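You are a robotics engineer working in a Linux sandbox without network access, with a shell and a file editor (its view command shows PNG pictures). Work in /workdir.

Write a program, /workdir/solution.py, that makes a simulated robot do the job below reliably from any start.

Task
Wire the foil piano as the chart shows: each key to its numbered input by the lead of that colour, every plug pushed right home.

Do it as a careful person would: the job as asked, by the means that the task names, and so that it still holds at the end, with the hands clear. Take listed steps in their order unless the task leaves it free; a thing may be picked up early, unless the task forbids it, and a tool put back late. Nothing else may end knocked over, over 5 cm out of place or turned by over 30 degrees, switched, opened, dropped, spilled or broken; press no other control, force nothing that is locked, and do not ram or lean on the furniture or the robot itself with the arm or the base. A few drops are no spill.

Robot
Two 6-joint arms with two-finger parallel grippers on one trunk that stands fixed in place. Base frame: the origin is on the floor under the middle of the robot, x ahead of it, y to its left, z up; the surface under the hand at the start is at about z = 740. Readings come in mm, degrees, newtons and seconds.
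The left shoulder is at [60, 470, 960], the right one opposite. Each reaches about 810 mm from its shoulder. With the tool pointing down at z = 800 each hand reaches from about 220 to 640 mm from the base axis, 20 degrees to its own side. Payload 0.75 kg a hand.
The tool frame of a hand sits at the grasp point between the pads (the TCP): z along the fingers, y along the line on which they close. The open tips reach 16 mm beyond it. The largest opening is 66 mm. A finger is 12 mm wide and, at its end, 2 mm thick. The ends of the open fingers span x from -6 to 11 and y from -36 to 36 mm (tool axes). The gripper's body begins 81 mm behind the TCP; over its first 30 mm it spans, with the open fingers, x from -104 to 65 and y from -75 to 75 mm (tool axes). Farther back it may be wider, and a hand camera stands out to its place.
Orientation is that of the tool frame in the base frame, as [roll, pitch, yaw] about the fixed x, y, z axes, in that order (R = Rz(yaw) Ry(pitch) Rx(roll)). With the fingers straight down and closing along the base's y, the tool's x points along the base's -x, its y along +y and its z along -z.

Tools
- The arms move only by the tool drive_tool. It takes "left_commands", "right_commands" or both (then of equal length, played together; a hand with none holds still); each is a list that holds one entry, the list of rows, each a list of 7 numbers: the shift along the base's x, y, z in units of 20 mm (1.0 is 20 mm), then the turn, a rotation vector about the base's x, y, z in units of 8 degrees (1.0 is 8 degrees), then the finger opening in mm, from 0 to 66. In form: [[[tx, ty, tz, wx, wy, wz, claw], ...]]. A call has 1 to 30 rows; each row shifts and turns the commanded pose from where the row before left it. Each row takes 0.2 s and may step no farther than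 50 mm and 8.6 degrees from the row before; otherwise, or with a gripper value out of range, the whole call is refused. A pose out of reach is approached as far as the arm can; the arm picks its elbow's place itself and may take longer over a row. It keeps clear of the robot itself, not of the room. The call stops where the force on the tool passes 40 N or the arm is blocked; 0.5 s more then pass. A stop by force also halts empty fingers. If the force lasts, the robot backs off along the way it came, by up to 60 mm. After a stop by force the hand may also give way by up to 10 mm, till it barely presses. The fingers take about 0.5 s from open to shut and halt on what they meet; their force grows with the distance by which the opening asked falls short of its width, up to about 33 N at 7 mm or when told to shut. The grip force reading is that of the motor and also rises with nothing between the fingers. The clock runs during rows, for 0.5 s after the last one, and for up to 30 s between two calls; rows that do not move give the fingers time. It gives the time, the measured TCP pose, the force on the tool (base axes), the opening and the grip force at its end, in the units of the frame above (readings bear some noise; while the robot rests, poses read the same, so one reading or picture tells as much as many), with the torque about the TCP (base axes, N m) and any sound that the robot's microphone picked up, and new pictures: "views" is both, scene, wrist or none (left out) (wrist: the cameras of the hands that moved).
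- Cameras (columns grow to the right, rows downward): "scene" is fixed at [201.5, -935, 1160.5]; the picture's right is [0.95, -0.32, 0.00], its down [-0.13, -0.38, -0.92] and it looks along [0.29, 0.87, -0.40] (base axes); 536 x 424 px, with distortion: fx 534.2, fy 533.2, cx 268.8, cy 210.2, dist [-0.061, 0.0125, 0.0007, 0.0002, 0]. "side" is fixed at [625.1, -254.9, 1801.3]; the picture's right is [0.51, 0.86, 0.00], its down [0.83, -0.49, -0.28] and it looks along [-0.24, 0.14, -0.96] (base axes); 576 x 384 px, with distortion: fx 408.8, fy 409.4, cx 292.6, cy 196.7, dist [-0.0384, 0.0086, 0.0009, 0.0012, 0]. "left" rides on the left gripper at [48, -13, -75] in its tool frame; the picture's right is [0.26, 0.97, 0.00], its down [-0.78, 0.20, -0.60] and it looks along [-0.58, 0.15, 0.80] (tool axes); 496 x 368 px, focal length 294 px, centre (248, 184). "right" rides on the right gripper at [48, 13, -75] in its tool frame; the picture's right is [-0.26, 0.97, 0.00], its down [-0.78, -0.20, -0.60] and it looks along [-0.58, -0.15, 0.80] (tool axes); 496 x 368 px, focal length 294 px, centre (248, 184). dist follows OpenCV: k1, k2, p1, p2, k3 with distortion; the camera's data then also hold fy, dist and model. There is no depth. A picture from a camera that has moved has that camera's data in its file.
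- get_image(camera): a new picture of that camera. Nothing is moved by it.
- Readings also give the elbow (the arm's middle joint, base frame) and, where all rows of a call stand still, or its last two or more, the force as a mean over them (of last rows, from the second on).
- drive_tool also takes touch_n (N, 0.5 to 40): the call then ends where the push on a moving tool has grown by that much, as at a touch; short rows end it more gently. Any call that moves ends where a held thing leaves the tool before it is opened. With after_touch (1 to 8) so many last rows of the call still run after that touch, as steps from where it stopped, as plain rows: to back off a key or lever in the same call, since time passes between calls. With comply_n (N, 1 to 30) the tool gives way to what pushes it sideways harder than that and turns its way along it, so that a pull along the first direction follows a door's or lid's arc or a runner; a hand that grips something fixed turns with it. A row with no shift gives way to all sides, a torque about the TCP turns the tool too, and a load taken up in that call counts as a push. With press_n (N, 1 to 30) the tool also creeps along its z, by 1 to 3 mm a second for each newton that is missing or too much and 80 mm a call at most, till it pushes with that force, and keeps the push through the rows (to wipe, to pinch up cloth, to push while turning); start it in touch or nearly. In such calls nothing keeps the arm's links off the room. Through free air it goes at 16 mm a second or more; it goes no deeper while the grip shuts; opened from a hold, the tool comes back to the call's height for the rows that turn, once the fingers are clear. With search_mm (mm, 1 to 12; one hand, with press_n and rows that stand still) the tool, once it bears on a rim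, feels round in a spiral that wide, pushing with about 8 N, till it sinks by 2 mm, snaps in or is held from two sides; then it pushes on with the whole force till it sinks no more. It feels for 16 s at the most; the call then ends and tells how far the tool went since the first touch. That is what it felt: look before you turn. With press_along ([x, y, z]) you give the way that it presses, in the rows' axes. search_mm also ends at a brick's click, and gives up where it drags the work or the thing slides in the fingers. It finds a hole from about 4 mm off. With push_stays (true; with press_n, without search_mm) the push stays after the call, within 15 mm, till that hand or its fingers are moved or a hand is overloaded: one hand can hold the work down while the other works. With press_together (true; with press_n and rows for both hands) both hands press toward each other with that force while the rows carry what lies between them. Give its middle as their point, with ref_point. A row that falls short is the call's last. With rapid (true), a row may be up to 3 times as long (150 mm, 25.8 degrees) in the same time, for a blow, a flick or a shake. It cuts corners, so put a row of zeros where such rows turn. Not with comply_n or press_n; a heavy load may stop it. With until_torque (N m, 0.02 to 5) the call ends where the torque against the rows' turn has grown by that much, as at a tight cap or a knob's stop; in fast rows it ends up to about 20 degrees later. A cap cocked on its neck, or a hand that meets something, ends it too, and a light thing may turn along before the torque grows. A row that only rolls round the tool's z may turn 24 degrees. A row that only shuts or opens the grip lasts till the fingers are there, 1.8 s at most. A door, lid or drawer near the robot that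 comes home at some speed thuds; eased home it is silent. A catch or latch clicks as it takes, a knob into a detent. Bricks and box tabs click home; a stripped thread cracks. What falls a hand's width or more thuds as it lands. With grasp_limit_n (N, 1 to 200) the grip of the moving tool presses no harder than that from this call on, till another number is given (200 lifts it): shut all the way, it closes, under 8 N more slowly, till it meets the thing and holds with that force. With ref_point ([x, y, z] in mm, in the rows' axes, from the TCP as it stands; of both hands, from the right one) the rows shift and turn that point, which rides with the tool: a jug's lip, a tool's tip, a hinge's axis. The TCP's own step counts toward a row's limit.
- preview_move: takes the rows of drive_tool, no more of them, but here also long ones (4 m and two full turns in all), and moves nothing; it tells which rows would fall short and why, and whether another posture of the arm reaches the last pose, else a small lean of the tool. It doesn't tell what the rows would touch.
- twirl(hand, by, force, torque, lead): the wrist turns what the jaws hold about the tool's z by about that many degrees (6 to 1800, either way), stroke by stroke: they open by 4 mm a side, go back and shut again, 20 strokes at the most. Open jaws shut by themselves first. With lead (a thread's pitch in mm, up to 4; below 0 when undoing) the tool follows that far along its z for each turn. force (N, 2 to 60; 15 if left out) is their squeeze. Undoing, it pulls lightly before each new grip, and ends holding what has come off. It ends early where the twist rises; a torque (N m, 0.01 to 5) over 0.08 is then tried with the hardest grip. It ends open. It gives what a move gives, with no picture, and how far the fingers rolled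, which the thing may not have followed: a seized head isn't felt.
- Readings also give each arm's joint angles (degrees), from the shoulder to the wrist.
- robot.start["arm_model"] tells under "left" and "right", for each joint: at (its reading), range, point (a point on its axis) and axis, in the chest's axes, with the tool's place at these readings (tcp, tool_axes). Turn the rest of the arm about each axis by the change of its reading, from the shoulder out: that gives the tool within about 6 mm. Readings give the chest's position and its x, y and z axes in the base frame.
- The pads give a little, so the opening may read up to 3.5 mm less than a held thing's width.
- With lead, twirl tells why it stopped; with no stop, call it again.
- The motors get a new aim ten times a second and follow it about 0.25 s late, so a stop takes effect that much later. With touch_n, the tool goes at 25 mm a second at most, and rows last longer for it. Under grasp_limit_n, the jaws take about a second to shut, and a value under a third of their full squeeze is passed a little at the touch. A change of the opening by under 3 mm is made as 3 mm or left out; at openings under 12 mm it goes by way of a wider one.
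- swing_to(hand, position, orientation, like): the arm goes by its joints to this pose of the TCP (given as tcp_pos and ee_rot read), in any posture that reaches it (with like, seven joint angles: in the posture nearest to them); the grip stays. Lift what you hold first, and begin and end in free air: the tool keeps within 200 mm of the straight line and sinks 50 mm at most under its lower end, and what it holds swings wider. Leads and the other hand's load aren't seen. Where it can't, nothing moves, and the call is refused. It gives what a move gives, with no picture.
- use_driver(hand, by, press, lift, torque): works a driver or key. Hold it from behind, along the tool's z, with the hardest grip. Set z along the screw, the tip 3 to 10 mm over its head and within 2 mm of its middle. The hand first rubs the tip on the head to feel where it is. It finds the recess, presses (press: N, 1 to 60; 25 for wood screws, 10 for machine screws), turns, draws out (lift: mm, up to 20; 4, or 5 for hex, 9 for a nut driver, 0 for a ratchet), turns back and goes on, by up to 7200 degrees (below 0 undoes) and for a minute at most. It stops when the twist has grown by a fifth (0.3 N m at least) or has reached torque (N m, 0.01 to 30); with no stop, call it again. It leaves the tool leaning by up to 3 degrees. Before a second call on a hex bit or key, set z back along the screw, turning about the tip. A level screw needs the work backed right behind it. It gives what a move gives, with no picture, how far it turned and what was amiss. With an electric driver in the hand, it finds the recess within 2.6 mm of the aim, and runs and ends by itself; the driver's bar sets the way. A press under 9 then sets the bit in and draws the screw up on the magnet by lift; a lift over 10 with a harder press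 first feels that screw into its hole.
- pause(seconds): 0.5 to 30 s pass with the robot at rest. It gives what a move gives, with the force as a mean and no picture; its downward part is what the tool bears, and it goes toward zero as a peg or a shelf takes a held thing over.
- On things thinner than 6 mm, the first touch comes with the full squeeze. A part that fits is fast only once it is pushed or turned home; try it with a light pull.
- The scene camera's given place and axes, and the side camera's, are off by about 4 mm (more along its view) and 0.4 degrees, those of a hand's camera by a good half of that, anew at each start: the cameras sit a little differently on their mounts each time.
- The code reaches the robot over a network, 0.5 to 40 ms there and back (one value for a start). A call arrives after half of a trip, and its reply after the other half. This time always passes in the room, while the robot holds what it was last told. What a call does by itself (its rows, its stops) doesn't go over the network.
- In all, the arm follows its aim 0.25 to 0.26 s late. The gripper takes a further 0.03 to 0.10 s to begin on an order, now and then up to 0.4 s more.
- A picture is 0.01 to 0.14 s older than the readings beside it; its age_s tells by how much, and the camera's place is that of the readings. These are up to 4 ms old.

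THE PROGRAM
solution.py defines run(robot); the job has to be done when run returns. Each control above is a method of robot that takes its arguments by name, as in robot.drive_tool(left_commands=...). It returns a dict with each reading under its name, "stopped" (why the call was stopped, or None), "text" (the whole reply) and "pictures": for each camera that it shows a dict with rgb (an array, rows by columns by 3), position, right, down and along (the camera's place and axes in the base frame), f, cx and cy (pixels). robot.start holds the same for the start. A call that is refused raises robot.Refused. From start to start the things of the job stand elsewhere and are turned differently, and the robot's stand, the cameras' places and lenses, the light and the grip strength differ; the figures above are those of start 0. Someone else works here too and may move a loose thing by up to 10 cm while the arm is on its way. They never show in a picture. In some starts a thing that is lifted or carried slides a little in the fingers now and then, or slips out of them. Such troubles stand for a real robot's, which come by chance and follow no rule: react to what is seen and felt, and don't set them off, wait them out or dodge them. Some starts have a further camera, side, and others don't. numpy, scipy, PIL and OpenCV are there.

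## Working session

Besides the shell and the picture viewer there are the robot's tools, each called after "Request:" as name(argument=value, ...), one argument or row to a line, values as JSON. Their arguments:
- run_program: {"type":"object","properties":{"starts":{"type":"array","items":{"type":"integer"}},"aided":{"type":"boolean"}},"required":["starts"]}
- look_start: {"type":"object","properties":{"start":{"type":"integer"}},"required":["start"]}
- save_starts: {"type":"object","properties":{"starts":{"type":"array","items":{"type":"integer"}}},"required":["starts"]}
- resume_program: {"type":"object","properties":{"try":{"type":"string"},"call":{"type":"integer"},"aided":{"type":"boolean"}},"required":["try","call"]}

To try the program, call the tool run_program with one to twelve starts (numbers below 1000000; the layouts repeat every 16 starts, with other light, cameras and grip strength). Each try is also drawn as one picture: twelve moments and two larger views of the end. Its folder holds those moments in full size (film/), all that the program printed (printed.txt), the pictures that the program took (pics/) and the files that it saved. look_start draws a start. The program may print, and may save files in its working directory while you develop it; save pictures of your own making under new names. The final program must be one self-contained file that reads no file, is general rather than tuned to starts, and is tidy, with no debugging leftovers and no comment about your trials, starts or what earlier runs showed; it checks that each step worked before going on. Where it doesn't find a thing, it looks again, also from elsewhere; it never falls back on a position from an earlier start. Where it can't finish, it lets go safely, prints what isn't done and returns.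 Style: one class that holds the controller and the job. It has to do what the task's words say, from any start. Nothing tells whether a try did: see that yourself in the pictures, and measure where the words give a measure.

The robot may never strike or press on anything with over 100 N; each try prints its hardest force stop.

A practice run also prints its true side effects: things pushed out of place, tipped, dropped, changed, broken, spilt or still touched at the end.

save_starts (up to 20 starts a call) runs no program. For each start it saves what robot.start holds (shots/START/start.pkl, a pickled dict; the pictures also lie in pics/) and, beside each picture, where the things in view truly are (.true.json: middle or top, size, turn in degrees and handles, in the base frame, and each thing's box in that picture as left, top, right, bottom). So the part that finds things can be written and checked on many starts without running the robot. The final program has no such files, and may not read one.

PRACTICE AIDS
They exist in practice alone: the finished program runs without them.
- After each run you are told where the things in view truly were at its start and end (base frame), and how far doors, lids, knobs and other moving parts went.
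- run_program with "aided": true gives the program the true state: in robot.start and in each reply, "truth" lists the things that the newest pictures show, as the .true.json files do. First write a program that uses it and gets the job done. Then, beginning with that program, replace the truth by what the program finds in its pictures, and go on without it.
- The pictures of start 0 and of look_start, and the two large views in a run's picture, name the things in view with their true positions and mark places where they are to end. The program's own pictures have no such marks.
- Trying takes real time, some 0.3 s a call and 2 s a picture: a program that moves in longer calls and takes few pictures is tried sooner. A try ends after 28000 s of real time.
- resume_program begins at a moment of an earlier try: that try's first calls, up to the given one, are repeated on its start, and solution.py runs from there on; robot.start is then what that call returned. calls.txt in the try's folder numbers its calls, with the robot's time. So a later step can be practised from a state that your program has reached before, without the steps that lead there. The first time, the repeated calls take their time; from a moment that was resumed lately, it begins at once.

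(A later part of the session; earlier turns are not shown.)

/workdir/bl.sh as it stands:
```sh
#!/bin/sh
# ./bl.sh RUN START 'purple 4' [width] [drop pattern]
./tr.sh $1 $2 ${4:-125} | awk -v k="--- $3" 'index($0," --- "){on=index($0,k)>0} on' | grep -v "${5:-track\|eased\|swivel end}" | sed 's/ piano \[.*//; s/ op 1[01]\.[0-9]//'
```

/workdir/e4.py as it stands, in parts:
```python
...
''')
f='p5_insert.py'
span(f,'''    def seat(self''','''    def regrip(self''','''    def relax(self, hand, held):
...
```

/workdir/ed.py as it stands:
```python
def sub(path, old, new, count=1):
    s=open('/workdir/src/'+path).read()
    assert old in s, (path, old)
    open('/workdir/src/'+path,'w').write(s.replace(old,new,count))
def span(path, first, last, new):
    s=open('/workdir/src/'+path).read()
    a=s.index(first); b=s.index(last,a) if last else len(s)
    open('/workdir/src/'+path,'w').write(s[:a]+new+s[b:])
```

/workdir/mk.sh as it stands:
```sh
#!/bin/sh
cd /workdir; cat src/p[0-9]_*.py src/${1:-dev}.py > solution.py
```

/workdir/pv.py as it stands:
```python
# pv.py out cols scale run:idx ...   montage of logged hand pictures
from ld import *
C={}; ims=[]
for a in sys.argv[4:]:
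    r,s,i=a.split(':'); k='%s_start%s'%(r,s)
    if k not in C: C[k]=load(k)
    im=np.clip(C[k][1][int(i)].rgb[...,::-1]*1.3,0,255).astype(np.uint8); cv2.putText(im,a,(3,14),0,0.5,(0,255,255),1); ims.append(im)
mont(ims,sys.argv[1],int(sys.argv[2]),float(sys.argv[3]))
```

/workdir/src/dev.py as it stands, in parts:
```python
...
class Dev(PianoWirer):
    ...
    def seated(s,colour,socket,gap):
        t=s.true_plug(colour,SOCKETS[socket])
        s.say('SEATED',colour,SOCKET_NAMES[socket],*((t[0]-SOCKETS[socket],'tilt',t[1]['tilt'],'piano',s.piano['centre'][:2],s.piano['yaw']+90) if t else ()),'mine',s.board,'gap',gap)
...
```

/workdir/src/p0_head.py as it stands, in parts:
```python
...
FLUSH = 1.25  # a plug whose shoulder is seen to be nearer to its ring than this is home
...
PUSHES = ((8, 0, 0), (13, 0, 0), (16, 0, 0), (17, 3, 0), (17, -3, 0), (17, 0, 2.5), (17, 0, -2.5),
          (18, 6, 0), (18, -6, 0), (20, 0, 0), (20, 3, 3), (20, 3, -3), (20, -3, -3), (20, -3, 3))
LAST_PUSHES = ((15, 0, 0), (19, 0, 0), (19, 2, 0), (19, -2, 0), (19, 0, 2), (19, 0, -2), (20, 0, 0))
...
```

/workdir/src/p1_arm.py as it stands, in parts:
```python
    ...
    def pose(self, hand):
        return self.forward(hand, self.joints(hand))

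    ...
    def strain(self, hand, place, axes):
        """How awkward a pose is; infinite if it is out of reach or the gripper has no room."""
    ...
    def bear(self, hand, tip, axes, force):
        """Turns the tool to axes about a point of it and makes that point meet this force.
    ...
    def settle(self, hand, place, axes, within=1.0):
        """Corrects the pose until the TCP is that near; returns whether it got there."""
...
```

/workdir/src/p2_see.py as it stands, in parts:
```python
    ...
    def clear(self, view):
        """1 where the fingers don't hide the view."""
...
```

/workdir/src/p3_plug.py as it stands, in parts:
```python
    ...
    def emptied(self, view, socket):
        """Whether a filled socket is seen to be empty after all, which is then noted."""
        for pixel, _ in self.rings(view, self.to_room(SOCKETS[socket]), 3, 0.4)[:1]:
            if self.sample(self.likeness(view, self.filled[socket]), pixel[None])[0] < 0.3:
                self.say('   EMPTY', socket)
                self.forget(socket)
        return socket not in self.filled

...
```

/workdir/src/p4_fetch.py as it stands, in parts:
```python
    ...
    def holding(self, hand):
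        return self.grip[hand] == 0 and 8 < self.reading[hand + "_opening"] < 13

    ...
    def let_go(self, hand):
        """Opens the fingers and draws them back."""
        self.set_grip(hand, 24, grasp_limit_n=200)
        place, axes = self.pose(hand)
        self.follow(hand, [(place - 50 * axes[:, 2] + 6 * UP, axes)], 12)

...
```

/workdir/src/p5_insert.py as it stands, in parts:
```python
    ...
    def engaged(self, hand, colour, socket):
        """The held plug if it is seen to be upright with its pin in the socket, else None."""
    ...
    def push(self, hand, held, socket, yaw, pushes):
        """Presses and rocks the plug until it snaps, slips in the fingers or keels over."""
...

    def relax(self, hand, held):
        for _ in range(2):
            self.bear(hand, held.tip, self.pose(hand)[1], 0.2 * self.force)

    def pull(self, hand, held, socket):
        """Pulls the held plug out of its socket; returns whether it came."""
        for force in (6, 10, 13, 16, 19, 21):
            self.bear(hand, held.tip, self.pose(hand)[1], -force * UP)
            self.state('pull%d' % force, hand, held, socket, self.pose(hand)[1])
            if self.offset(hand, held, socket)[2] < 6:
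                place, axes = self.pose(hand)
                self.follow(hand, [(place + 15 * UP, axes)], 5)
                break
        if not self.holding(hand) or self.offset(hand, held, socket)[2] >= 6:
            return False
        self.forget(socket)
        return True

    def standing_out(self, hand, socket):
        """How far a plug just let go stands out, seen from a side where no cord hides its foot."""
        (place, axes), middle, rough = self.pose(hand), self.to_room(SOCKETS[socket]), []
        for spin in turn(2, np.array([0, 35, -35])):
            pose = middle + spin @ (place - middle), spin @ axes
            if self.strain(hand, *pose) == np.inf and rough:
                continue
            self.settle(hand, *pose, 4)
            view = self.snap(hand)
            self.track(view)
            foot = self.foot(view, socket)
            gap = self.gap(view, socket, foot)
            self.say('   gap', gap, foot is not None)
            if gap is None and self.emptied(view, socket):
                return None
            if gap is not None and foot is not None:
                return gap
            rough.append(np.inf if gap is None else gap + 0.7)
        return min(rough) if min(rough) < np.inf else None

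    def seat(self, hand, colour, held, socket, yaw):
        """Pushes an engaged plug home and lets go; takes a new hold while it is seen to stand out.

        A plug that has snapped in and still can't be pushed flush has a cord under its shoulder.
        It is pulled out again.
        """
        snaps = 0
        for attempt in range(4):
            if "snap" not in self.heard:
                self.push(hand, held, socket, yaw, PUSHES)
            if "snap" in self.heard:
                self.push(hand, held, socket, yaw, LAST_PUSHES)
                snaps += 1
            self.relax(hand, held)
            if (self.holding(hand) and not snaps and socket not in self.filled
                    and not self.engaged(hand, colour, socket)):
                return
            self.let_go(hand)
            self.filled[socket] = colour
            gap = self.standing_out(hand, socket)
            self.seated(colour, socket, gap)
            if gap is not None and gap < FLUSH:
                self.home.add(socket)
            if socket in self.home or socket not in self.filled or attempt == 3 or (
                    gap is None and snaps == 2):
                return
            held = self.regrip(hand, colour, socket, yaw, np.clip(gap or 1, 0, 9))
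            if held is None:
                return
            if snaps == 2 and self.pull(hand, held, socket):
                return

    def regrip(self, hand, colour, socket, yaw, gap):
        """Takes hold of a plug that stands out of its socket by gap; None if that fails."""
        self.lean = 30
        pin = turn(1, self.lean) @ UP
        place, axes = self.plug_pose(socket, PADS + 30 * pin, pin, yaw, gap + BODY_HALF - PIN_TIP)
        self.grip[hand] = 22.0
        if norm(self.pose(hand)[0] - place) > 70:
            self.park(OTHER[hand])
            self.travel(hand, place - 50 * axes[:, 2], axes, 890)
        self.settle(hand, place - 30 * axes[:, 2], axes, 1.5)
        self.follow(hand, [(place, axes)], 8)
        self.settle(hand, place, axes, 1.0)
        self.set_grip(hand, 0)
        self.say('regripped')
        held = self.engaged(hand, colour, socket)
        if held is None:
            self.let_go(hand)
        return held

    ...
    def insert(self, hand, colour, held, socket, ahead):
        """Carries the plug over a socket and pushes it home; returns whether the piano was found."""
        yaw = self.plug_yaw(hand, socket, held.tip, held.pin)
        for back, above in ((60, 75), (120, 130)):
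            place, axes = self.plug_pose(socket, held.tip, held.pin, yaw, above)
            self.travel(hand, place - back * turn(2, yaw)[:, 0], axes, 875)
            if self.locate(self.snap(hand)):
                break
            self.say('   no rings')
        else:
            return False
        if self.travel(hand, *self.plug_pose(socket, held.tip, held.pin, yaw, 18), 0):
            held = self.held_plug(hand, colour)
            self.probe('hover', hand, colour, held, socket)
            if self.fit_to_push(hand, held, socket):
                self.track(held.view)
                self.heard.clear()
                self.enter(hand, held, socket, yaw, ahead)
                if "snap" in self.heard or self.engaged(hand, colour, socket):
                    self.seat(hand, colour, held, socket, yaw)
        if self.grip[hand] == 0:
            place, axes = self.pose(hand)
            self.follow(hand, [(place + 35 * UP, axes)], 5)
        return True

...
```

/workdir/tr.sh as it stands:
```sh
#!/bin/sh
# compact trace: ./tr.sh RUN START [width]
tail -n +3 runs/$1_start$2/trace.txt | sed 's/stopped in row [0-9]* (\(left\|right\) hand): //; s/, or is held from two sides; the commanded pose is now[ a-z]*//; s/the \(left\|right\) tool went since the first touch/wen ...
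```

View /tmp/a.png

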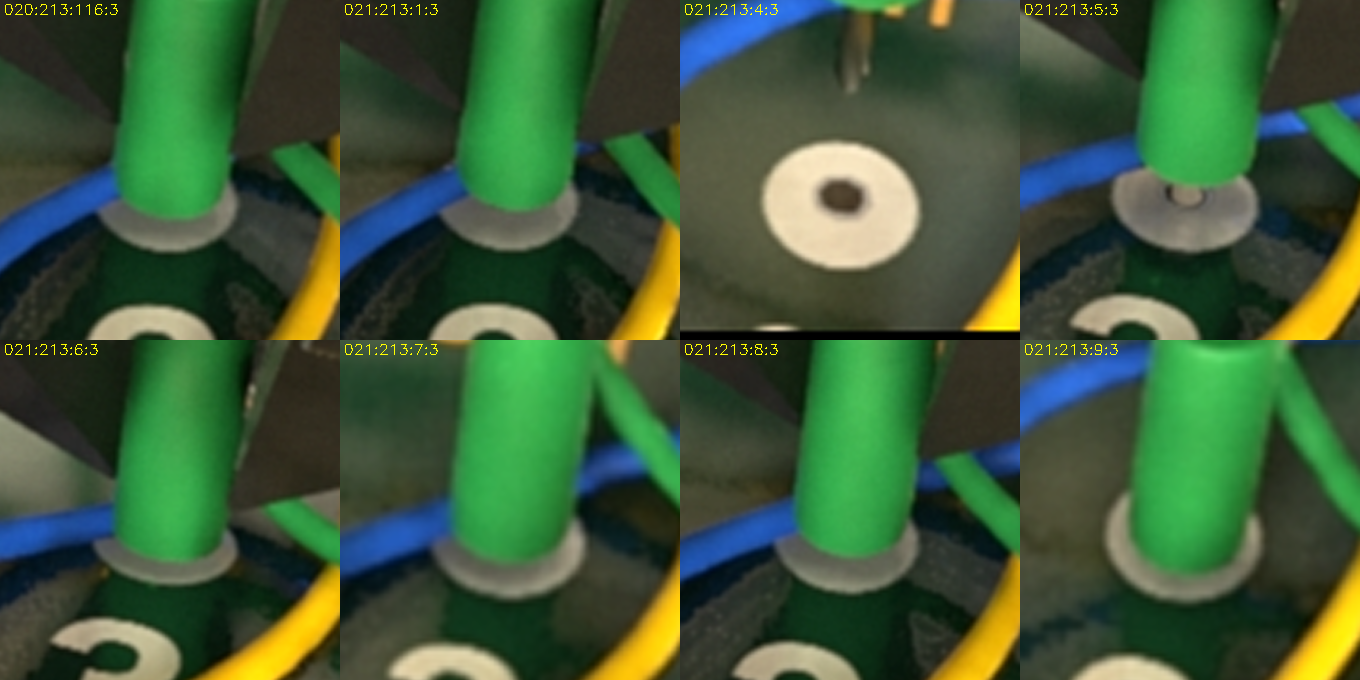

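```bash
cd /workdir && cat > e5.py <<'E'
from ed import *
f='p5_insert.py'
span(f,'''    def seat(self''','''    def regrip(self''','''    def seat(self, hand, colour, held, socket, yaw):
        """Pushes an engaged plug home and lets go; takes a new hold while it is seen to stand out.

        A plug that can't be pushed flush has a cord under its shoulder and is pulled out again.
        """
        for _ in range(3):
            snapped = "snap" in self.heard
            if not snapped:
                self.push(hand, held, socket, yaw, PUSHES)
            if "snap" in self.heard:
                self.push(hand, held, socket, yaw, LAST_PUSHES)
            for _ in range(2):
                self.bear(hand, held.tip, self.pose(hand)[1], 0.2 * self.force)
            if (self.holding(hand) and "snap" not in self.heard and socket not in self.filled
                    and not self.engaged(hand, colour, socket)):
                return
            self.let_go(hand)
            self.filled[socket] = colour
            gap = self.standing_out(hand, socket)
            self.seated(colour, socket, gap)
            if gap < (FLUSH if snapped else 0.65 * FLUSH):
                self.home.add(socket)
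            if socket in self.home or socket not in self.filled:
                return
            held = self.regrip(hand, colour, socket, yaw, np.clip(gap, 0, 9))
            if held is None:
                return
        if not self.pull(hand, held, socket):
            self.let_go(hand)

''')
span(f,'''    def relax(self''','''    def pull(self''','')
sub(f,'''            if gap is None and self.emptied(view, socket):
                return None
            if gap is not None and foot is not None:
                return gap
            rough.append(np.inf if gap is None else gap + 0.7)
        return min(rough) if min(rough) < np.inf else None
''','''            if gap is None and self.emptied(view, socket):
                break
            if gap is not None and foot is not None:
                return gap
            rough += [] if gap is None else [gap + 0.7]
        return min(rough, default=3.0)
''')
sub(f,'''            if self.strain(hand, *pose) == np.inf and rough:
                continue
            self.settle(hand, *pose, 4)
''','''            if self.strain(hand, *pose) < np.inf:
                self.settle(hand, *pose, 4)
''')
sub(f,'''                self.heard.clear()
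                self.seat(hand, colour, held, socket, yaw)
                if socket not in''','''                self.heard = {"snap"}
                self.seat(hand, colour, held, socket, yaw)
                if socket not in''')
E
python e5.py && ./mk.sh && python -c "import solution"; D='push|track|limit|lowered by'; ./bl.sh 020 217 'green 3' 130 "$D" | head -24; ./bl.sh 020 208 'green 3' 130 "$D" | sed -n '4,26p';  grep -B3 -A3 'drive stopped.*force' runs/020_start211/trace.txt | cut -c1-200
```

```text
585/106 t1135 --- green 3
592/109 t1148 examined l q 1.00 at [11.5 188.8 749.8] yaw 96 slope 2 | err [0.6 -0. -0.1] tilt 92 true 70
596/109 t1156 lowered by 2.5 raised 3.8 aside 0
598/109 t1159 hoist [-92.5 70.3 1060. ]
600/110 t1163 picked l q 0.89 lean 68.8 mid [5.3 0.9 4.4] | err [1.6 -1.5 0.8] tilt 53 true 55
609/110 t1182 limit 3 aim 30 swivel end [-0.7 -0.3 2.2] (40, 0)
612/111 t1186 swivelled l q 0.92 lean 20.0 mid [7. 1.2 5.7] | err [-0.2 -2.9 -3.1] tilt 11 true 10
612/111 t1186 lay down left [-109.6 -42.9 774.5] yaw -93.2 lean 20.0
623/112 t1214 track [7, 10, 11, 12, 13, 14, 15, 16, 17, 18] [1.1 -0.3 -0.3 -0.1] res 0.5
631/114 t1236 examined r q 0.97 at [-131.4 -62.4 767.3] yaw 137 slope 0 | err [0.7 -2.4 -1.6] tilt 90 true 90
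636/114 t1245 lowered by 7.2 raised 3.3 aside 0
638/114 t1248 hoist [-92.5 -50.3 1060. ]
641/115 t1257 picked r q 0.55 lean 93.4 mid [15.8 -0.4 9.8] | err [1.2 -1.8 4.6] tilt 79 true 55
652/115 t1279 limit 3 aim 30 swivel end [-1.5 -0.5 0.5] (-20, 0)
655/116 t1282 swivelled r q 0.74 lean 41.8 mid [8.8 0.5 14.4] | err [3.1 -3.4 4.8] tilt 12 true 15
658/117 t1292 no rings
660/118 t1295 no rings
660/118 t1295 lay down right [-123.5 -173.1 756.5] yaw -102.3 lean 41.8
669/119 t1316 track [7, 10, 11, 16, 17, 18, 19] [-0.7 0.2 -0. -0.1] res 0.4
674/121 t1326 examined r q 1.00 at [-124.8 -172.3 754.1] yaw -77 slope -12 | err [2.1 -2.6 1.6] tilt 78 true 64
677/121 t1331 lowered by -0.8 raised 8.1 aside 0
679/121 t1334 hoist [-92.5 -50.3 1060. ]
681/122 t1339 picked r q 0.97 lean 71.2 mid [4.5 0. 9.6] | err [3.1 -3.3 0.2] tilt 56 true 48
689/122 t1356 limit 3 aim 30 swivel end [-1.3 0.5 0.1] (-20, 0)
691/123 t1425 hoist [-75. -0. 1060.]
694/124 t1435 picked r q 0.89 lean 90.2 mid [4.9 -0.1 10. ] | err [2.5 0.8 0.1] tilt 89 true 88
701/124 t1450 limit 3 aim 30 swivel end [-1.5 -0.9 1.1] (0, 0)
704/125 t1453 swivelled r q 0.97 lean 35.4 mid [4.4 -0.4 9. ] | err [1.1 1. -1.6] tilt 5 true 2
707/126 t1463 track [7, 17] [-0.4 0.1 -0.3 0. ] res 0.3
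709/127 t1465 hover r q 0.92 lean 36.1 mid [4.8 -0.3 8.8] yaw 4 | err [1.4 -0.2 -1.7] tilt 1 true 2
709/127 t1465 track [7] [0.2 0. 0. -0. ] res 0.0
714/127 t1472 lowered tip [1.9 -2.7 -1.7] rot [-0.3 -0.5 -0.5] F [1.1 0.1 0.4]
715/127 t1472 drive None ['went: [4.2, 1.3, -0.4]']
715/127 t1490 searched tip [10. -1.2 -2.4] rot [-0. -1.6 -1.5] F [-4.1 -4.8 6.1]
716/128 t1490 at r q 0.92 true-sock [7.5 -0.1 25. ] | err [1.4 -0.3 -1.4] tilt 3 true 0
716/128 t1490 engaged? [-7.7 -0. 1.9] 40.3 0.9
718/129 t1493 again r q 0.92 lean 38.7 mid [4.3 -0.4 8.8] | err [2.3 0.2 -1.6] tilt 3 true 2
720/130 t1497 track [19] [0.3 -0.1 0. -0. ] res 0.0
722/131 t1499 hover r q 0.89 lean 40.5 mid [4.6 -0.3 8.5] yaw -6 | err [1.2 0.3 -1.7] tilt 2 true 1
724/132 t1503 again r q 0.97 lean 37.1 mid [4.8 -0.2 8.5] | err [1.2 1.2 -1.6] tilt 1 true 1
726/133 t1505 track [7] [-0.4 -0.3 -0. 0. ] res 0.0
728/134 t1508 hover r q 0.92 lean 40.8 mid [4.9 -0.3 8.3] yaw 4 | err [1.4 0.4 -1.9] tilt 4 true 1
729/134 t1511 lay down right [-123.5 -173.1 756.5] yaw -102.3 lean 40.8
738/135 t1532 track [7, 13, 14, 17, 18, 19] [0.2 0.6 0.1 -0. ] res 0.3
743/137 t1543 examined r q 1.00 at [-156.4 -141.3 746.5] yaw -44 slope 8 | err [0.8 -0.2 0.7] tilt 98 true 90
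747/137 t1549 lowered by 6.8 raised 0.5 aside 0
749/137 t1553 hoist [-75. -0. 1060.]
579/112 t1163 examined l q 1.00 at [  7.6 152.7 748.1] yaw 13 slope 2 | err [ 1.9  0.3 -0.9] tilt 92 true 74
586/112 t1177    lowered by 22.1 raised 2.1 aside 0
592/112 t1184    lowered by 16.8 raised 2.1 aside 4
598/112 t1191    drive stopped in row 3 (left hand): the force on the tool passed its limit at 44 N (the readings are from after the  []
599/112 t1193    lowered by 26.4 raised 2.1 aside -4
609/112 t1207    lowered by 7.1 raised 2.1 aside 9
611/112 t1210 lay down left [-83.1  73.1 773.8] yaw 134.6 lean 91.7
```

```bash
cd /workdir && ./bl.sh 020 215 'red C' 130 'push|track|limit|lowered by' | sed -n '2,24p'; python pv.py /tmp/a.png 3 0.9 020:217:115 020:217:117 020:217:118 020:215:$(grep -m1 -A12 -e '--- red C' runs/020_start215/trace.txt | grep -m1 hover | sed 's#.*/\([0-9]*\) t.*#\1#') 020:208:127 020:208:128
```

```text
340/70 t671 examined l q 1.00 at [15.5 318. 745.5] yaw 175 slope 8 | err [0.2 -1.6 -0.2] tilt 98 true 90
347/70 t682 lowered by 2.8 raised -0.5 aside 0
349/70 t686 hoist [-99.8 218.4 1120. ]
351/71 t690 picked l q 1.00 lean 91.3 mid [4.2 0.8 10.4] | err [-0.8 -1.4 -0.8] tilt 91 true 89
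360/71 t711 limit 3 aim 30 swivel end [0.4 0.4 -0.2] (100, 0)
363/72 t714 swivelled l q 0.95 lean 25.8 mid [5.3 1. 8. ] | err [0.9 -2.9 0. ] tilt 5 true 5
366/73 t725 track [0, 2, 10, 17, 18] [0.3 -0.3 0.1 -0.2] res 0.3
368/74 t727 hover l q 0.84 lean 32.8 mid [6.3 0.8 8.3] yaw -4 | err [-1. -0.7 -1.4] tilt 7 true 1
368/74 t727 track [0] [0.2 -0.3 -0. -0. ] res 0.0
377/74 t741 lowered tip [0.7 -1.8 -1.5] rot [-0.2 -0.5 -0.3] F [0.3 0.1 1.4]
378/74 t741 drive None ['went: [-13.3, 0.9, -5.4]']
378/74 t758 searched tip [-11.8 -0. -6.7] rot [-0.8 -1.2 -0.3] F [6.1 -8.2 2.5]
379/75 t758 at l q 0.85 true-sock [-11. 1.8 19.8] | err [1.7 -0.2 -1.1] tilt 25 true 30
379/75 t758 engaged? [-1.5 -0.5 4.4] 8.9 0.8
381/76 t761 again l q 0.70 lean 1.8 mid [5.9 1.1 7.8] | err [-0.3 0. -0.9] tilt 31 true 31
381/76 t761 lay down left [-118.9 183.6 756.5] yaw -149.1 lean 1.8
392/77 t786 track [0, 2, 6, 7, 9, 11, 12, 13, 14, 17, 18] [-0.5 0.3 -0.1 -0.2] res 0.3
397/79 t796 examined l q 0.87 at [-124.6 189.5 744.4] yaw -123 slope 0 | err [-0.6 -0.3 -1.6] tilt 90 true 90
403/79 t806 lowered by 2.4 raised -1.6 aside 0
406/80 t810 picked l q 0.79 lean 102.4 mid [7.7 0.3 9.3] | err [-1.3 -3.5 4. ] tilt 102 true 89
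415/80 t834 limit 3 aim 30 swivel end [-0.7 1.6 -0.1] (100, 0)
418/81 t837 swivelled l q 0.76 lean 36.4 mid [5.8 0.6 11. ] | err [3.3 -2.4 2.1] tilt 6 true 8
421/82 t848 track [7, 17] [1.1 0.2 -0.3 -0. ] res 0.4
```

View /tmp/a.png

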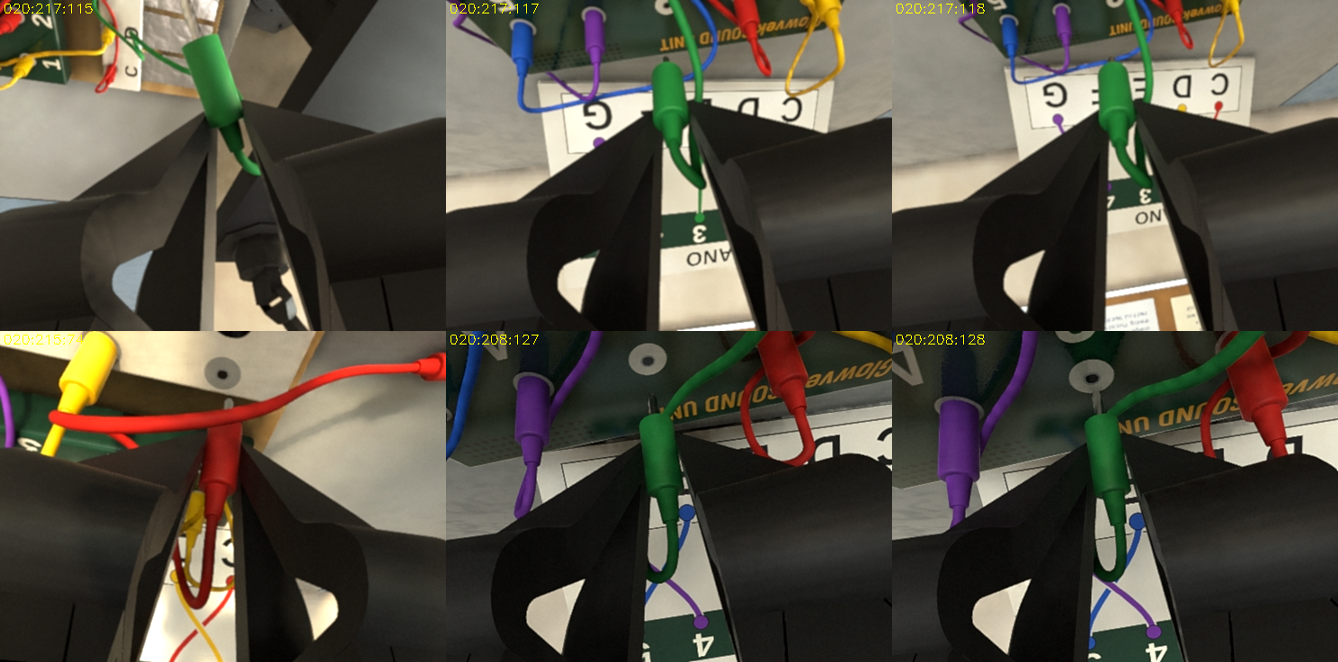

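```bash
cd /workdir && cat mk.sh && wc -l src/*.py && cat src/p0_head.py src/p1_arm.py
```

```text
#!/bin/sh
cd /workdir; cat src/p[0-9]_*.py src/${1:-dev}.py > solution.py
   69 src/dev.py
   39 src/dev0.py
  139 src/p0_head.py
  172 src/p1_arm.py
  363 src/p2_see.py
  227 src/p3_plug.py
  245 src/p4_fetch.py
  412 src/p5_insert.py
   68 src/x_push.py
   13 src/x_res.py
   20 src/x_stiff.py
 1767 total
"""Wires the foil piano as its chart shows.

The hands first photograph the socket rings from several sides, which tells both where the piano
stands and how each arm's readings are off. Every plug is then picked up from above, swivelled in
a light grip against the piano's front edge until its pin leads the fingers, and pushed home.

Lengths are in mm and angles in degrees. The piano's own frame has x from the keys to the inputs,
y to the left and z as in the room.
"""
import itertools
from collections import Counter
from types import SimpleNamespace

import cv2
import numpy as np
from scipy.optimize import least_squares
from scipy.spatial.transform import Rotation

SIDE = {"left": -1, "right": 1}
OTHER = {"left": "right", "right": "left"}
UP = np.array([0.0, 0.0, 1.0])

# The arm: link lengths, working ranges of the joints and the play that friction leaves them.
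UPPER_ARM, FOREARM, HAND = np.array([60.0, 0.0, 300.0]), 300.0, 199.7
FLANGE = np.array([[0.0, 0.0, 1.0], [0.0, 1.0, 0.0], [-1.0, 0.0, 0.0]])
JOINT_MIN = np.array([-100.0, -60.0, 30.0, -110.0, 12.0, -171.0])
JOINT_MAX = np.array([130.0, 66.0, 168.0, 110.0, 121.0, 171.0])
JOINT_PLAY = np.array([0.22, 0.7, 0.3, 0.25, 0.25, 0.25])
JOINT_STIFFNESS = np.array([120.0, 200.0, 225.0, 55.0, 68.0, 25.0])  # N m per radian
# Usual errors of a hand: six joint offsets, then the shift and the turn of its camera on the mount.
ERROR_SPREAD = np.array([0.8, 0.6, 0.6, 2.5, 2.0, 2.5, 2.0, 2.0, 3.5, 0.2, 0.2, 0.2])
GRIPPER_HULL = np.array([[x, s * y, z] for s in (-1, 1) for x, y, z in (
    (-104, 35, -96), (-104, 35, -140), (65, 35, -81), (25, 75, -81), (-25, 75, -81),
    (40, 40, -200), (-40, 40, -200))], float)
FINGER_OUTLINE = np.array([[20, 40, -25], [10, 1, 17], [-5, 0, 16], [-13, 0, -50]], float)

# The piano: five key sockets, then five inputs, each row from left to right.
TABLE_Z, BOARD_Z, BOARD_HALF = 740.0, 758.0, 140.0
SOCKETS = np.array([[x, y, z] for x, z in ((-11.0, 780.2), (80.0, 792.0))
                    for y in (100, 50, 0, -50, -100)])
SOCKET_NAMES = "CDEFG12345"
MARKS = np.r_[SOCKETS, SOCKETS - [24, 0, 0]]  # the sockets' rings, then their printed labels
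HOLE_RADIUS, RING_RADIUS = 2.4, 7.4
FLUSH = 1.25  # a plug whose shoulder is seen to be nearer to its ring than this is home

# The leads: hue and saturation, and a plug's measures from the middle of its body.
COLOURS = {"red": (1, 0.78), "yellow": (44, 0.87), "green": (135, 0.63), "blue": (222, 0.76),
           "purple": (272, 0.63)}
PLUG_RADIUS, BODY_HALF, PIN_TIP, CONE_END = 6.0, 13.5, 27.5, -23.5
PADS = np.array([3.0, 0.0, 9.5])
HIDDEN_WIDTH_ERROR = 0.9  # the pads cover a held plug's flanks, so it looks that much farther off

# The steps of a push: newtons, and how the plug is rocked forward and sideways meanwhile.
PUSHES = ((8, 0, 0), (13, 0, 0), (16, 0, 0), (17, 3, 0), (17, -3, 0), (17, 0, 2.5), (17, 0, -2.5),
          (18, 6, 0), (18, -6, 0), (20, 0, 0), (20, 3, 3), (20, 3, -3), (20, -3, -3), (20, -3, 3))
LAST_PUSHES = ((15, 0, 0), (19, 0, 0), (19, 2, 0), (19, -2, 0), (19, 0, 2), (19, 0, -2), (20, 0, 0))

# Points on a plug's edges: how far along it, at what radius, how far across, which way the end
# face they lie on looks (0 on a flank), 1 if they show only on a face in sight, 1 if they are
# edges of colour rather than of brightness, and their weight.
EDGES = np.array([(along, radius, side * across, *kind) for side in (-1, 1)
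                  for alongs, radius, acrosses, *kind in (
    (np.linspace(-11.5, 11.5, 9), 6.0, [6.0], 0, 0, 1, 1.0),
    ([-18.0], 3.3, [3.3], 0, 0, 1, 1.0),
    ([-21.0], 2.9, [2.9], 0, 0, 1, 1.0),
    ([20.0, 22.0, 24.0], 1.8, [1.8], 0, 0, 0, 0.5),
    ([PIN_TIP], 1.0, [0.1, 0.5], 1, 0, 0, 1.0),
    ([BODY_HALF], 6.0, [2.4, 3.0, 3.6, 4.2, 4.8], 1, 0, 1, 1.0),
    ([BODY_HALF], 6.0, [0.8, 2.2, 3.6], 1, 1, 0, 0.7),
    ([-BODY_HALF], 6.0, [4.5, 4.9, 5.3], -1, 0, 1, 1.0),
    ([-BODY_HALF], 6.0, [0.8, 2.2, 3.4, 4.4], -1, 1, 0, 0.7),
    ([-BODY_HALF], 3.8, [0.8, 2.2], -1, 1, 0, 0.5),
    ([CONE_END], 2.6, [0.5, 1.5], -1, 1, 0, 0.7)) for along in alongs for across in acrosses])


def turn(axis, degrees):
    """Rotation matrix about axis 0, 1 or 2; an array of angles gives a stack of them."""
    angle = np.radians(degrees)
    i, j = (axis + 1) % 3, (axis + 2) % 3
    matrix = np.zeros(np.shape(angle) + (3, 3))
    matrix[..., axis, axis] = 1
    matrix[..., i, i] = matrix[..., j, j] = np.cos(angle)
    matrix[..., j, i] = np.sin(angle)
    matrix[..., i, j] = -matrix[..., j, i]
    return matrix


def facing(yaw, tilt):
    """Tool axes with the camera behind the fingers, which point down and by tilt along yaw."""
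    return turn(2, yaw) @ turn(1, 180 - tilt)


def norm(vectors):
    return np.linalg.norm(vectors, axis=-1)


def unit(vectors):
    return vectors / norm(vectors)[..., None]


def bearing(vector):
    return np.degrees(np.arctan2(vector[1], vector[0]))


def wrap(degrees):
    return (degrees + 180) % 360 - 180


class PianoWirer:
    """Controller and job."""

    def __init__(self, robot):
        self.robot = robot
        self.reading = dict(robot.start)
        chest = np.round(robot.start["chest position"])
        self.shoulder = {hand: chest + robot.start["arm_model"][hand]["point"][1] for hand in SIDE}
        self.grip = {hand: 66.0 for hand in SIDE}
        self.play = {hand: np.zeros(6) for hand in SIDE}
        self.mount = {}
        for hand in SIDE:
            place, axes = self.read_pose(hand)
            eye, eye_axes = self.given_camera(robot.start["pictures"][hand])
            self.mount[hand] = axes.T @ (eye - place), axes.T @ eye_axes
        self.error = {hand: np.zeros(12) for hand in SIDE}
        self.white = {hand: np.ones(3, np.float32) for hand in SIDE}
        self.board = None  # x, y and yaw of the piano
        self.former_boards = []
        self.sightings = []  # (view, number of the piano's stand, mark, pixel)
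        self.labels = {}
        self.lying = {}  # colour: a loose plug as it was last seen
        self.caught = {}  # colour: where the cord runs under the piano
        self.filled = {}  # socket: colour of the plug in it
        self.home = set()  # sockets whose plugs were seen to be right home
        self.tried = []  # places where the present plug was missed or put down
        self.failures = Counter()  # (hand, socket): tries that came to nothing
        self.lean = 90.0  # expected angle between the held plug and the fingers
        self.heard = set()
        self.force = self.friction = np.zeros(3)

    # ---------------------------------------------------------------- kinematics

    def forward(self, hand, joints):
        """Place and axes of the TCP; joints may be a stack."""
        side, q = SIDE[hand], np.moveaxis(joints, -1, 0)
        waist = turn(2, side * q[0])
        fore = waist @ turn(1, q[1] + q[2] - 90)
        wrist = self.shoulder[hand] + waist @ turn(1, q[1]) @ UPPER_ARM + FOREARM * fore[..., 0]
        axes = fore @ turn(0, side * q[3]) @ turn(1, q[4]) @ turn(0, side * q[5]) @ FLANGE
        return wrist + HAND * axes[..., 2], axes

    def inverse(self, hand, place, axes):
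        """Joint angles for a pose; beyond its reach the arm comes out stretched."""
        side, upper = SIDE[hand], norm(UPPER_ARM)
        wrist = place - HAND * axes[:, 2] - self.shoulder[hand]
        far = min(norm(wrist), upper + FOREARM - 0.1)
        rise = np.degrees(np.arcsin(wrist[2] / norm(wrist)))
        above, below = np.degrees(np.arccos(np.clip(
            [(far ** 2 + a * a - b * b) / (2 * a * far)
             for a, b in ((upper, FOREARM), (FOREARM, upper))], -1, 1)))
        shoulder = bearing(UPPER_ARM[::2]) - rise - above
        elbow = 90 - shoulder - rise + below
        m = (turn(2, bearing(wrist)) @ turn(1, below - rise)).T @ axes @ FLANGE.T
        return np.array([side * bearing(wrist), shoulder, elbow,
                         side * bearing([-m[2, 0], m[1, 0]]),
                         bearing([m[0, 0], norm(m[1:, 0])]),
                         side * bearing([m[0, 2], m[0, 1]])])

    def read_pose(self, hand):
        angles = self.reading[hand + "_ee_rot"]
        return (np.array(self.reading[hand + "_tcp_pos"], float),
                Rotation.from_euler("xyz", angles, degrees=True).as_matrix())

    def joints(self, hand):
        """Where the joints truly are."""
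        return self.inverse(hand, *self.read_pose(hand)) + self.error[hand][:6]

    def pose(self, hand):
        return self.forward(hand, self.joints(hand))

    def to_room(self, points, board=None):
        x, y, yaw = self.board if board is None else board
        return np.asarray(points, float) @ turn(2, yaw).T + [x, y, 0]

    def to_board(self, points):
        x, y, yaw = self.board
        return (np.asarray(points, float) - [x, y, 0]) @ turn(2, yaw)

    def strain(self, hand, place, axes):
        """How awkward a pose is; infinite if it is out of reach or the gripper has no room."""
        q = self.inverse(hand, place, axes) - self.error[hand][:6]
        if (q < JOINT_MIN).any() or (q > JOINT_MAX).any():
            return np.inf
        hull = place + GRIPPER_HULL @ axes.T
        floor = np.full(len(hull), TABLE_Z + 25)
        if self.board is not None:
            x, y, z = self.to_board(hull).T
            floor[np.maximum(abs(x), abs(y)) < BOARD_HALF + 15] = BOARD_Z + 20
            floor[(x > -55) & (abs(y) < BOARD_HALF)] = 802
            floor[(x > -30) & (abs(y) < BOARD_HALF)] = 835
            floor[x > BOARD_HALF + 28 + 0.25 * (z - TABLE_Z)] = np.inf
        if (hull[:, 2] < floor).any():
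            return np.inf
        return (max(0, 50 - q[2]) / 10) ** 2 + (max(0, 30 - q[4]) / 8) ** 2 + (q[3] / 70) ** 4

    def easiest(self, hand, options):
        """The cheapest workable one of the (cost, place, axes) options as a pose, or None."""
        best, lowest = None, np.inf
        for cost, place, axes in sorted(options, key=lambda option: option[0]):
            if cost >= lowest:
                break
            cost += self.strain(hand, place, axes)
            if cost < lowest:
                best, lowest = (place, axes), cost
        return best

    # ---------------------------------------------------------------- motion

    def send(self, hand, rows, **how):
        """Plays rows of shift and turn with the present grip; returns why they were stopped."""
        for first in range(0, len(rows), 30):
            part = [[*map(float, row), self.grip[hand]] for row in rows[first:first + 30]]
            reply = self.robot.drive_tool(**{hand + "_commands": [part]}, **how)
            self.reading.update(reply)
            self.heard |= {sound for sound in ("snap", "pop") if sound in reply["text"]}
            self.force = np.array(reply.get(hand + "_mean force") or reply[hand + "_wrist_force"])
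            if reply["stopped"]:
                self.play[hand] = np.zeros(6)
                return reply["stopped"]
        return None

    def set_grip(self, hand, opening, **how):
        self.grip[hand] = float(opening)
        self.send(hand, np.zeros((3, 6)), **how)

    def follow(self, hand, poses, step=30.0, **how):
        """Moves straight from pose to pose, taking up the joints' play wherever they reverse."""
        q, play, offset = self.joints(hand), self.play[hand], self.error[hand][:6]
        q[5] += 360 * round((self.reading[hand + "_joint angles"][6] - q[5]) / 360)
        aims = [q - offset + JOINT_PLAY * play]
        for end, end_axes in poses:
            start, axes = self.forward(hand, q)
            roll, last = q[5], self.inverse(hand, end, end_axes)
            last[5] = wrap(last[5] - offset[5]) + offset[5]
            count = int(np.ceil(max(norm(end - start) / step, abs(last - q).sum() / 9, 1)))
            for share in np.arange(1, count + 1) / count:
                along = unit(axes[:, 2] + share * (end_axes[:, 2] - axes[:, 2]))
                goal = self.inverse(hand, start + share * (end - start),
                                    np.stack([along, along, along], 1))
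                goal[5] = roll + share * (last[5] - roll)
                play = np.clip(play + (goal - q) / 0.06, -1, 1)
                q = goal
                aims.append(q - offset + JOINT_PLAY * play)
        self.play[hand] = play
        return self.send(hand, self.rows_through(hand, np.array(aims), "touch_n" not in how), **how)

    def rows_through(self, hand, joints, rest=True):
        """Rows that lead from one set of joint angles to the next, then give the arm time."""
        places, axes = self.forward(hand, joints)
        turns = Rotation.from_matrix(axes[1:] @ axes[:-1].transpose(0, 2, 1)).as_rotvec(True)
        rows = []
        for shift, spin in zip(np.diff(places, axis=0), turns):
            parts = int(max(norm(shift) / 48, norm(spin) / 8.4)) + 1
            rows += [np.r_[shift / 20, spin / 8] / parts] * parts
        return rows + [np.zeros(6)] * 3 * rest

    def bear(self, hand, tip, axes, force):
        """Turns the tool to axes about a point of it and makes that point meet this force.

        The soft joints are each sent ahead by what the lacking force will bend them.
        """
        q = self.joints(hand)
        places, turned = self.forward(hand, q + np.eye(7, 6, -1) * 0.01)
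        tips = places + turned @ tip
        levers = (tips[1:] - tips[0]) / np.radians(10)
        ahead = wrap(self.inverse(hand, tips[0] - axes @ tip, axes) - q)
        ahead -= np.degrees(levers @ ((force - self.force) * [0.8, 0.8, 1]) / JOINT_STIFFNESS)
        self.play[hand] = np.zeros(6)
        self.send(hand, self.rows_through(hand, np.linspace(q, q + ahead, 4)))

    def settle(self, hand, place, axes, within=1.0):
        """Corrects the pose until the TCP is that near; returns whether it got there."""
        for _ in range(5):
            now, now_axes = self.pose(hand)
            askew = np.degrees(Rotation.from_matrix(now_axes.T @ axes).magnitude())
            if norm(place - now) <= within and askew <= 1.5 * within:
                return True
            if self.follow(hand, [(place, axes if askew > within else now_axes)]):
                return False
        return norm(place - self.pose(hand)[0]) <= 3 * within

    def travel(self, hand, place, axes, height=None, within=None):
        """Goes to a pose by way of a height that clears whatever stands in between."""
        now, now_axes = self.pose(hand)
        if height is None:
            line = self.to_board(np.linspace(now, place, 12)) if self.board is not None else None
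            crossing = line is None or ((line[:, 0] > -90) & (abs(line[:, 1]) < 175)).any()
            height = 880 if crossing else 820
        poses = [(point + UP * (height - point[2]), turned)
                 for point, turned in ((now, now_axes), (place, axes)) if point[2] < height]
        if place[2] < height:
            stopped = self.follow(hand, poses) or self.follow(hand, [(place, axes)], 15)
        else:
            stopped = self.follow(hand, poses + [(place, axes)])
        return not stopped and (within is None or self.settle(hand, place, axes, within))

    def park(self, hand):
        place = self.shoulder[hand] + [215, 0, 40]
        if norm(self.pose(hand)[0] - place) > 40:
            self.grip[hand] = 66.0
            self.travel(hand, place, facing(0, 0))
```

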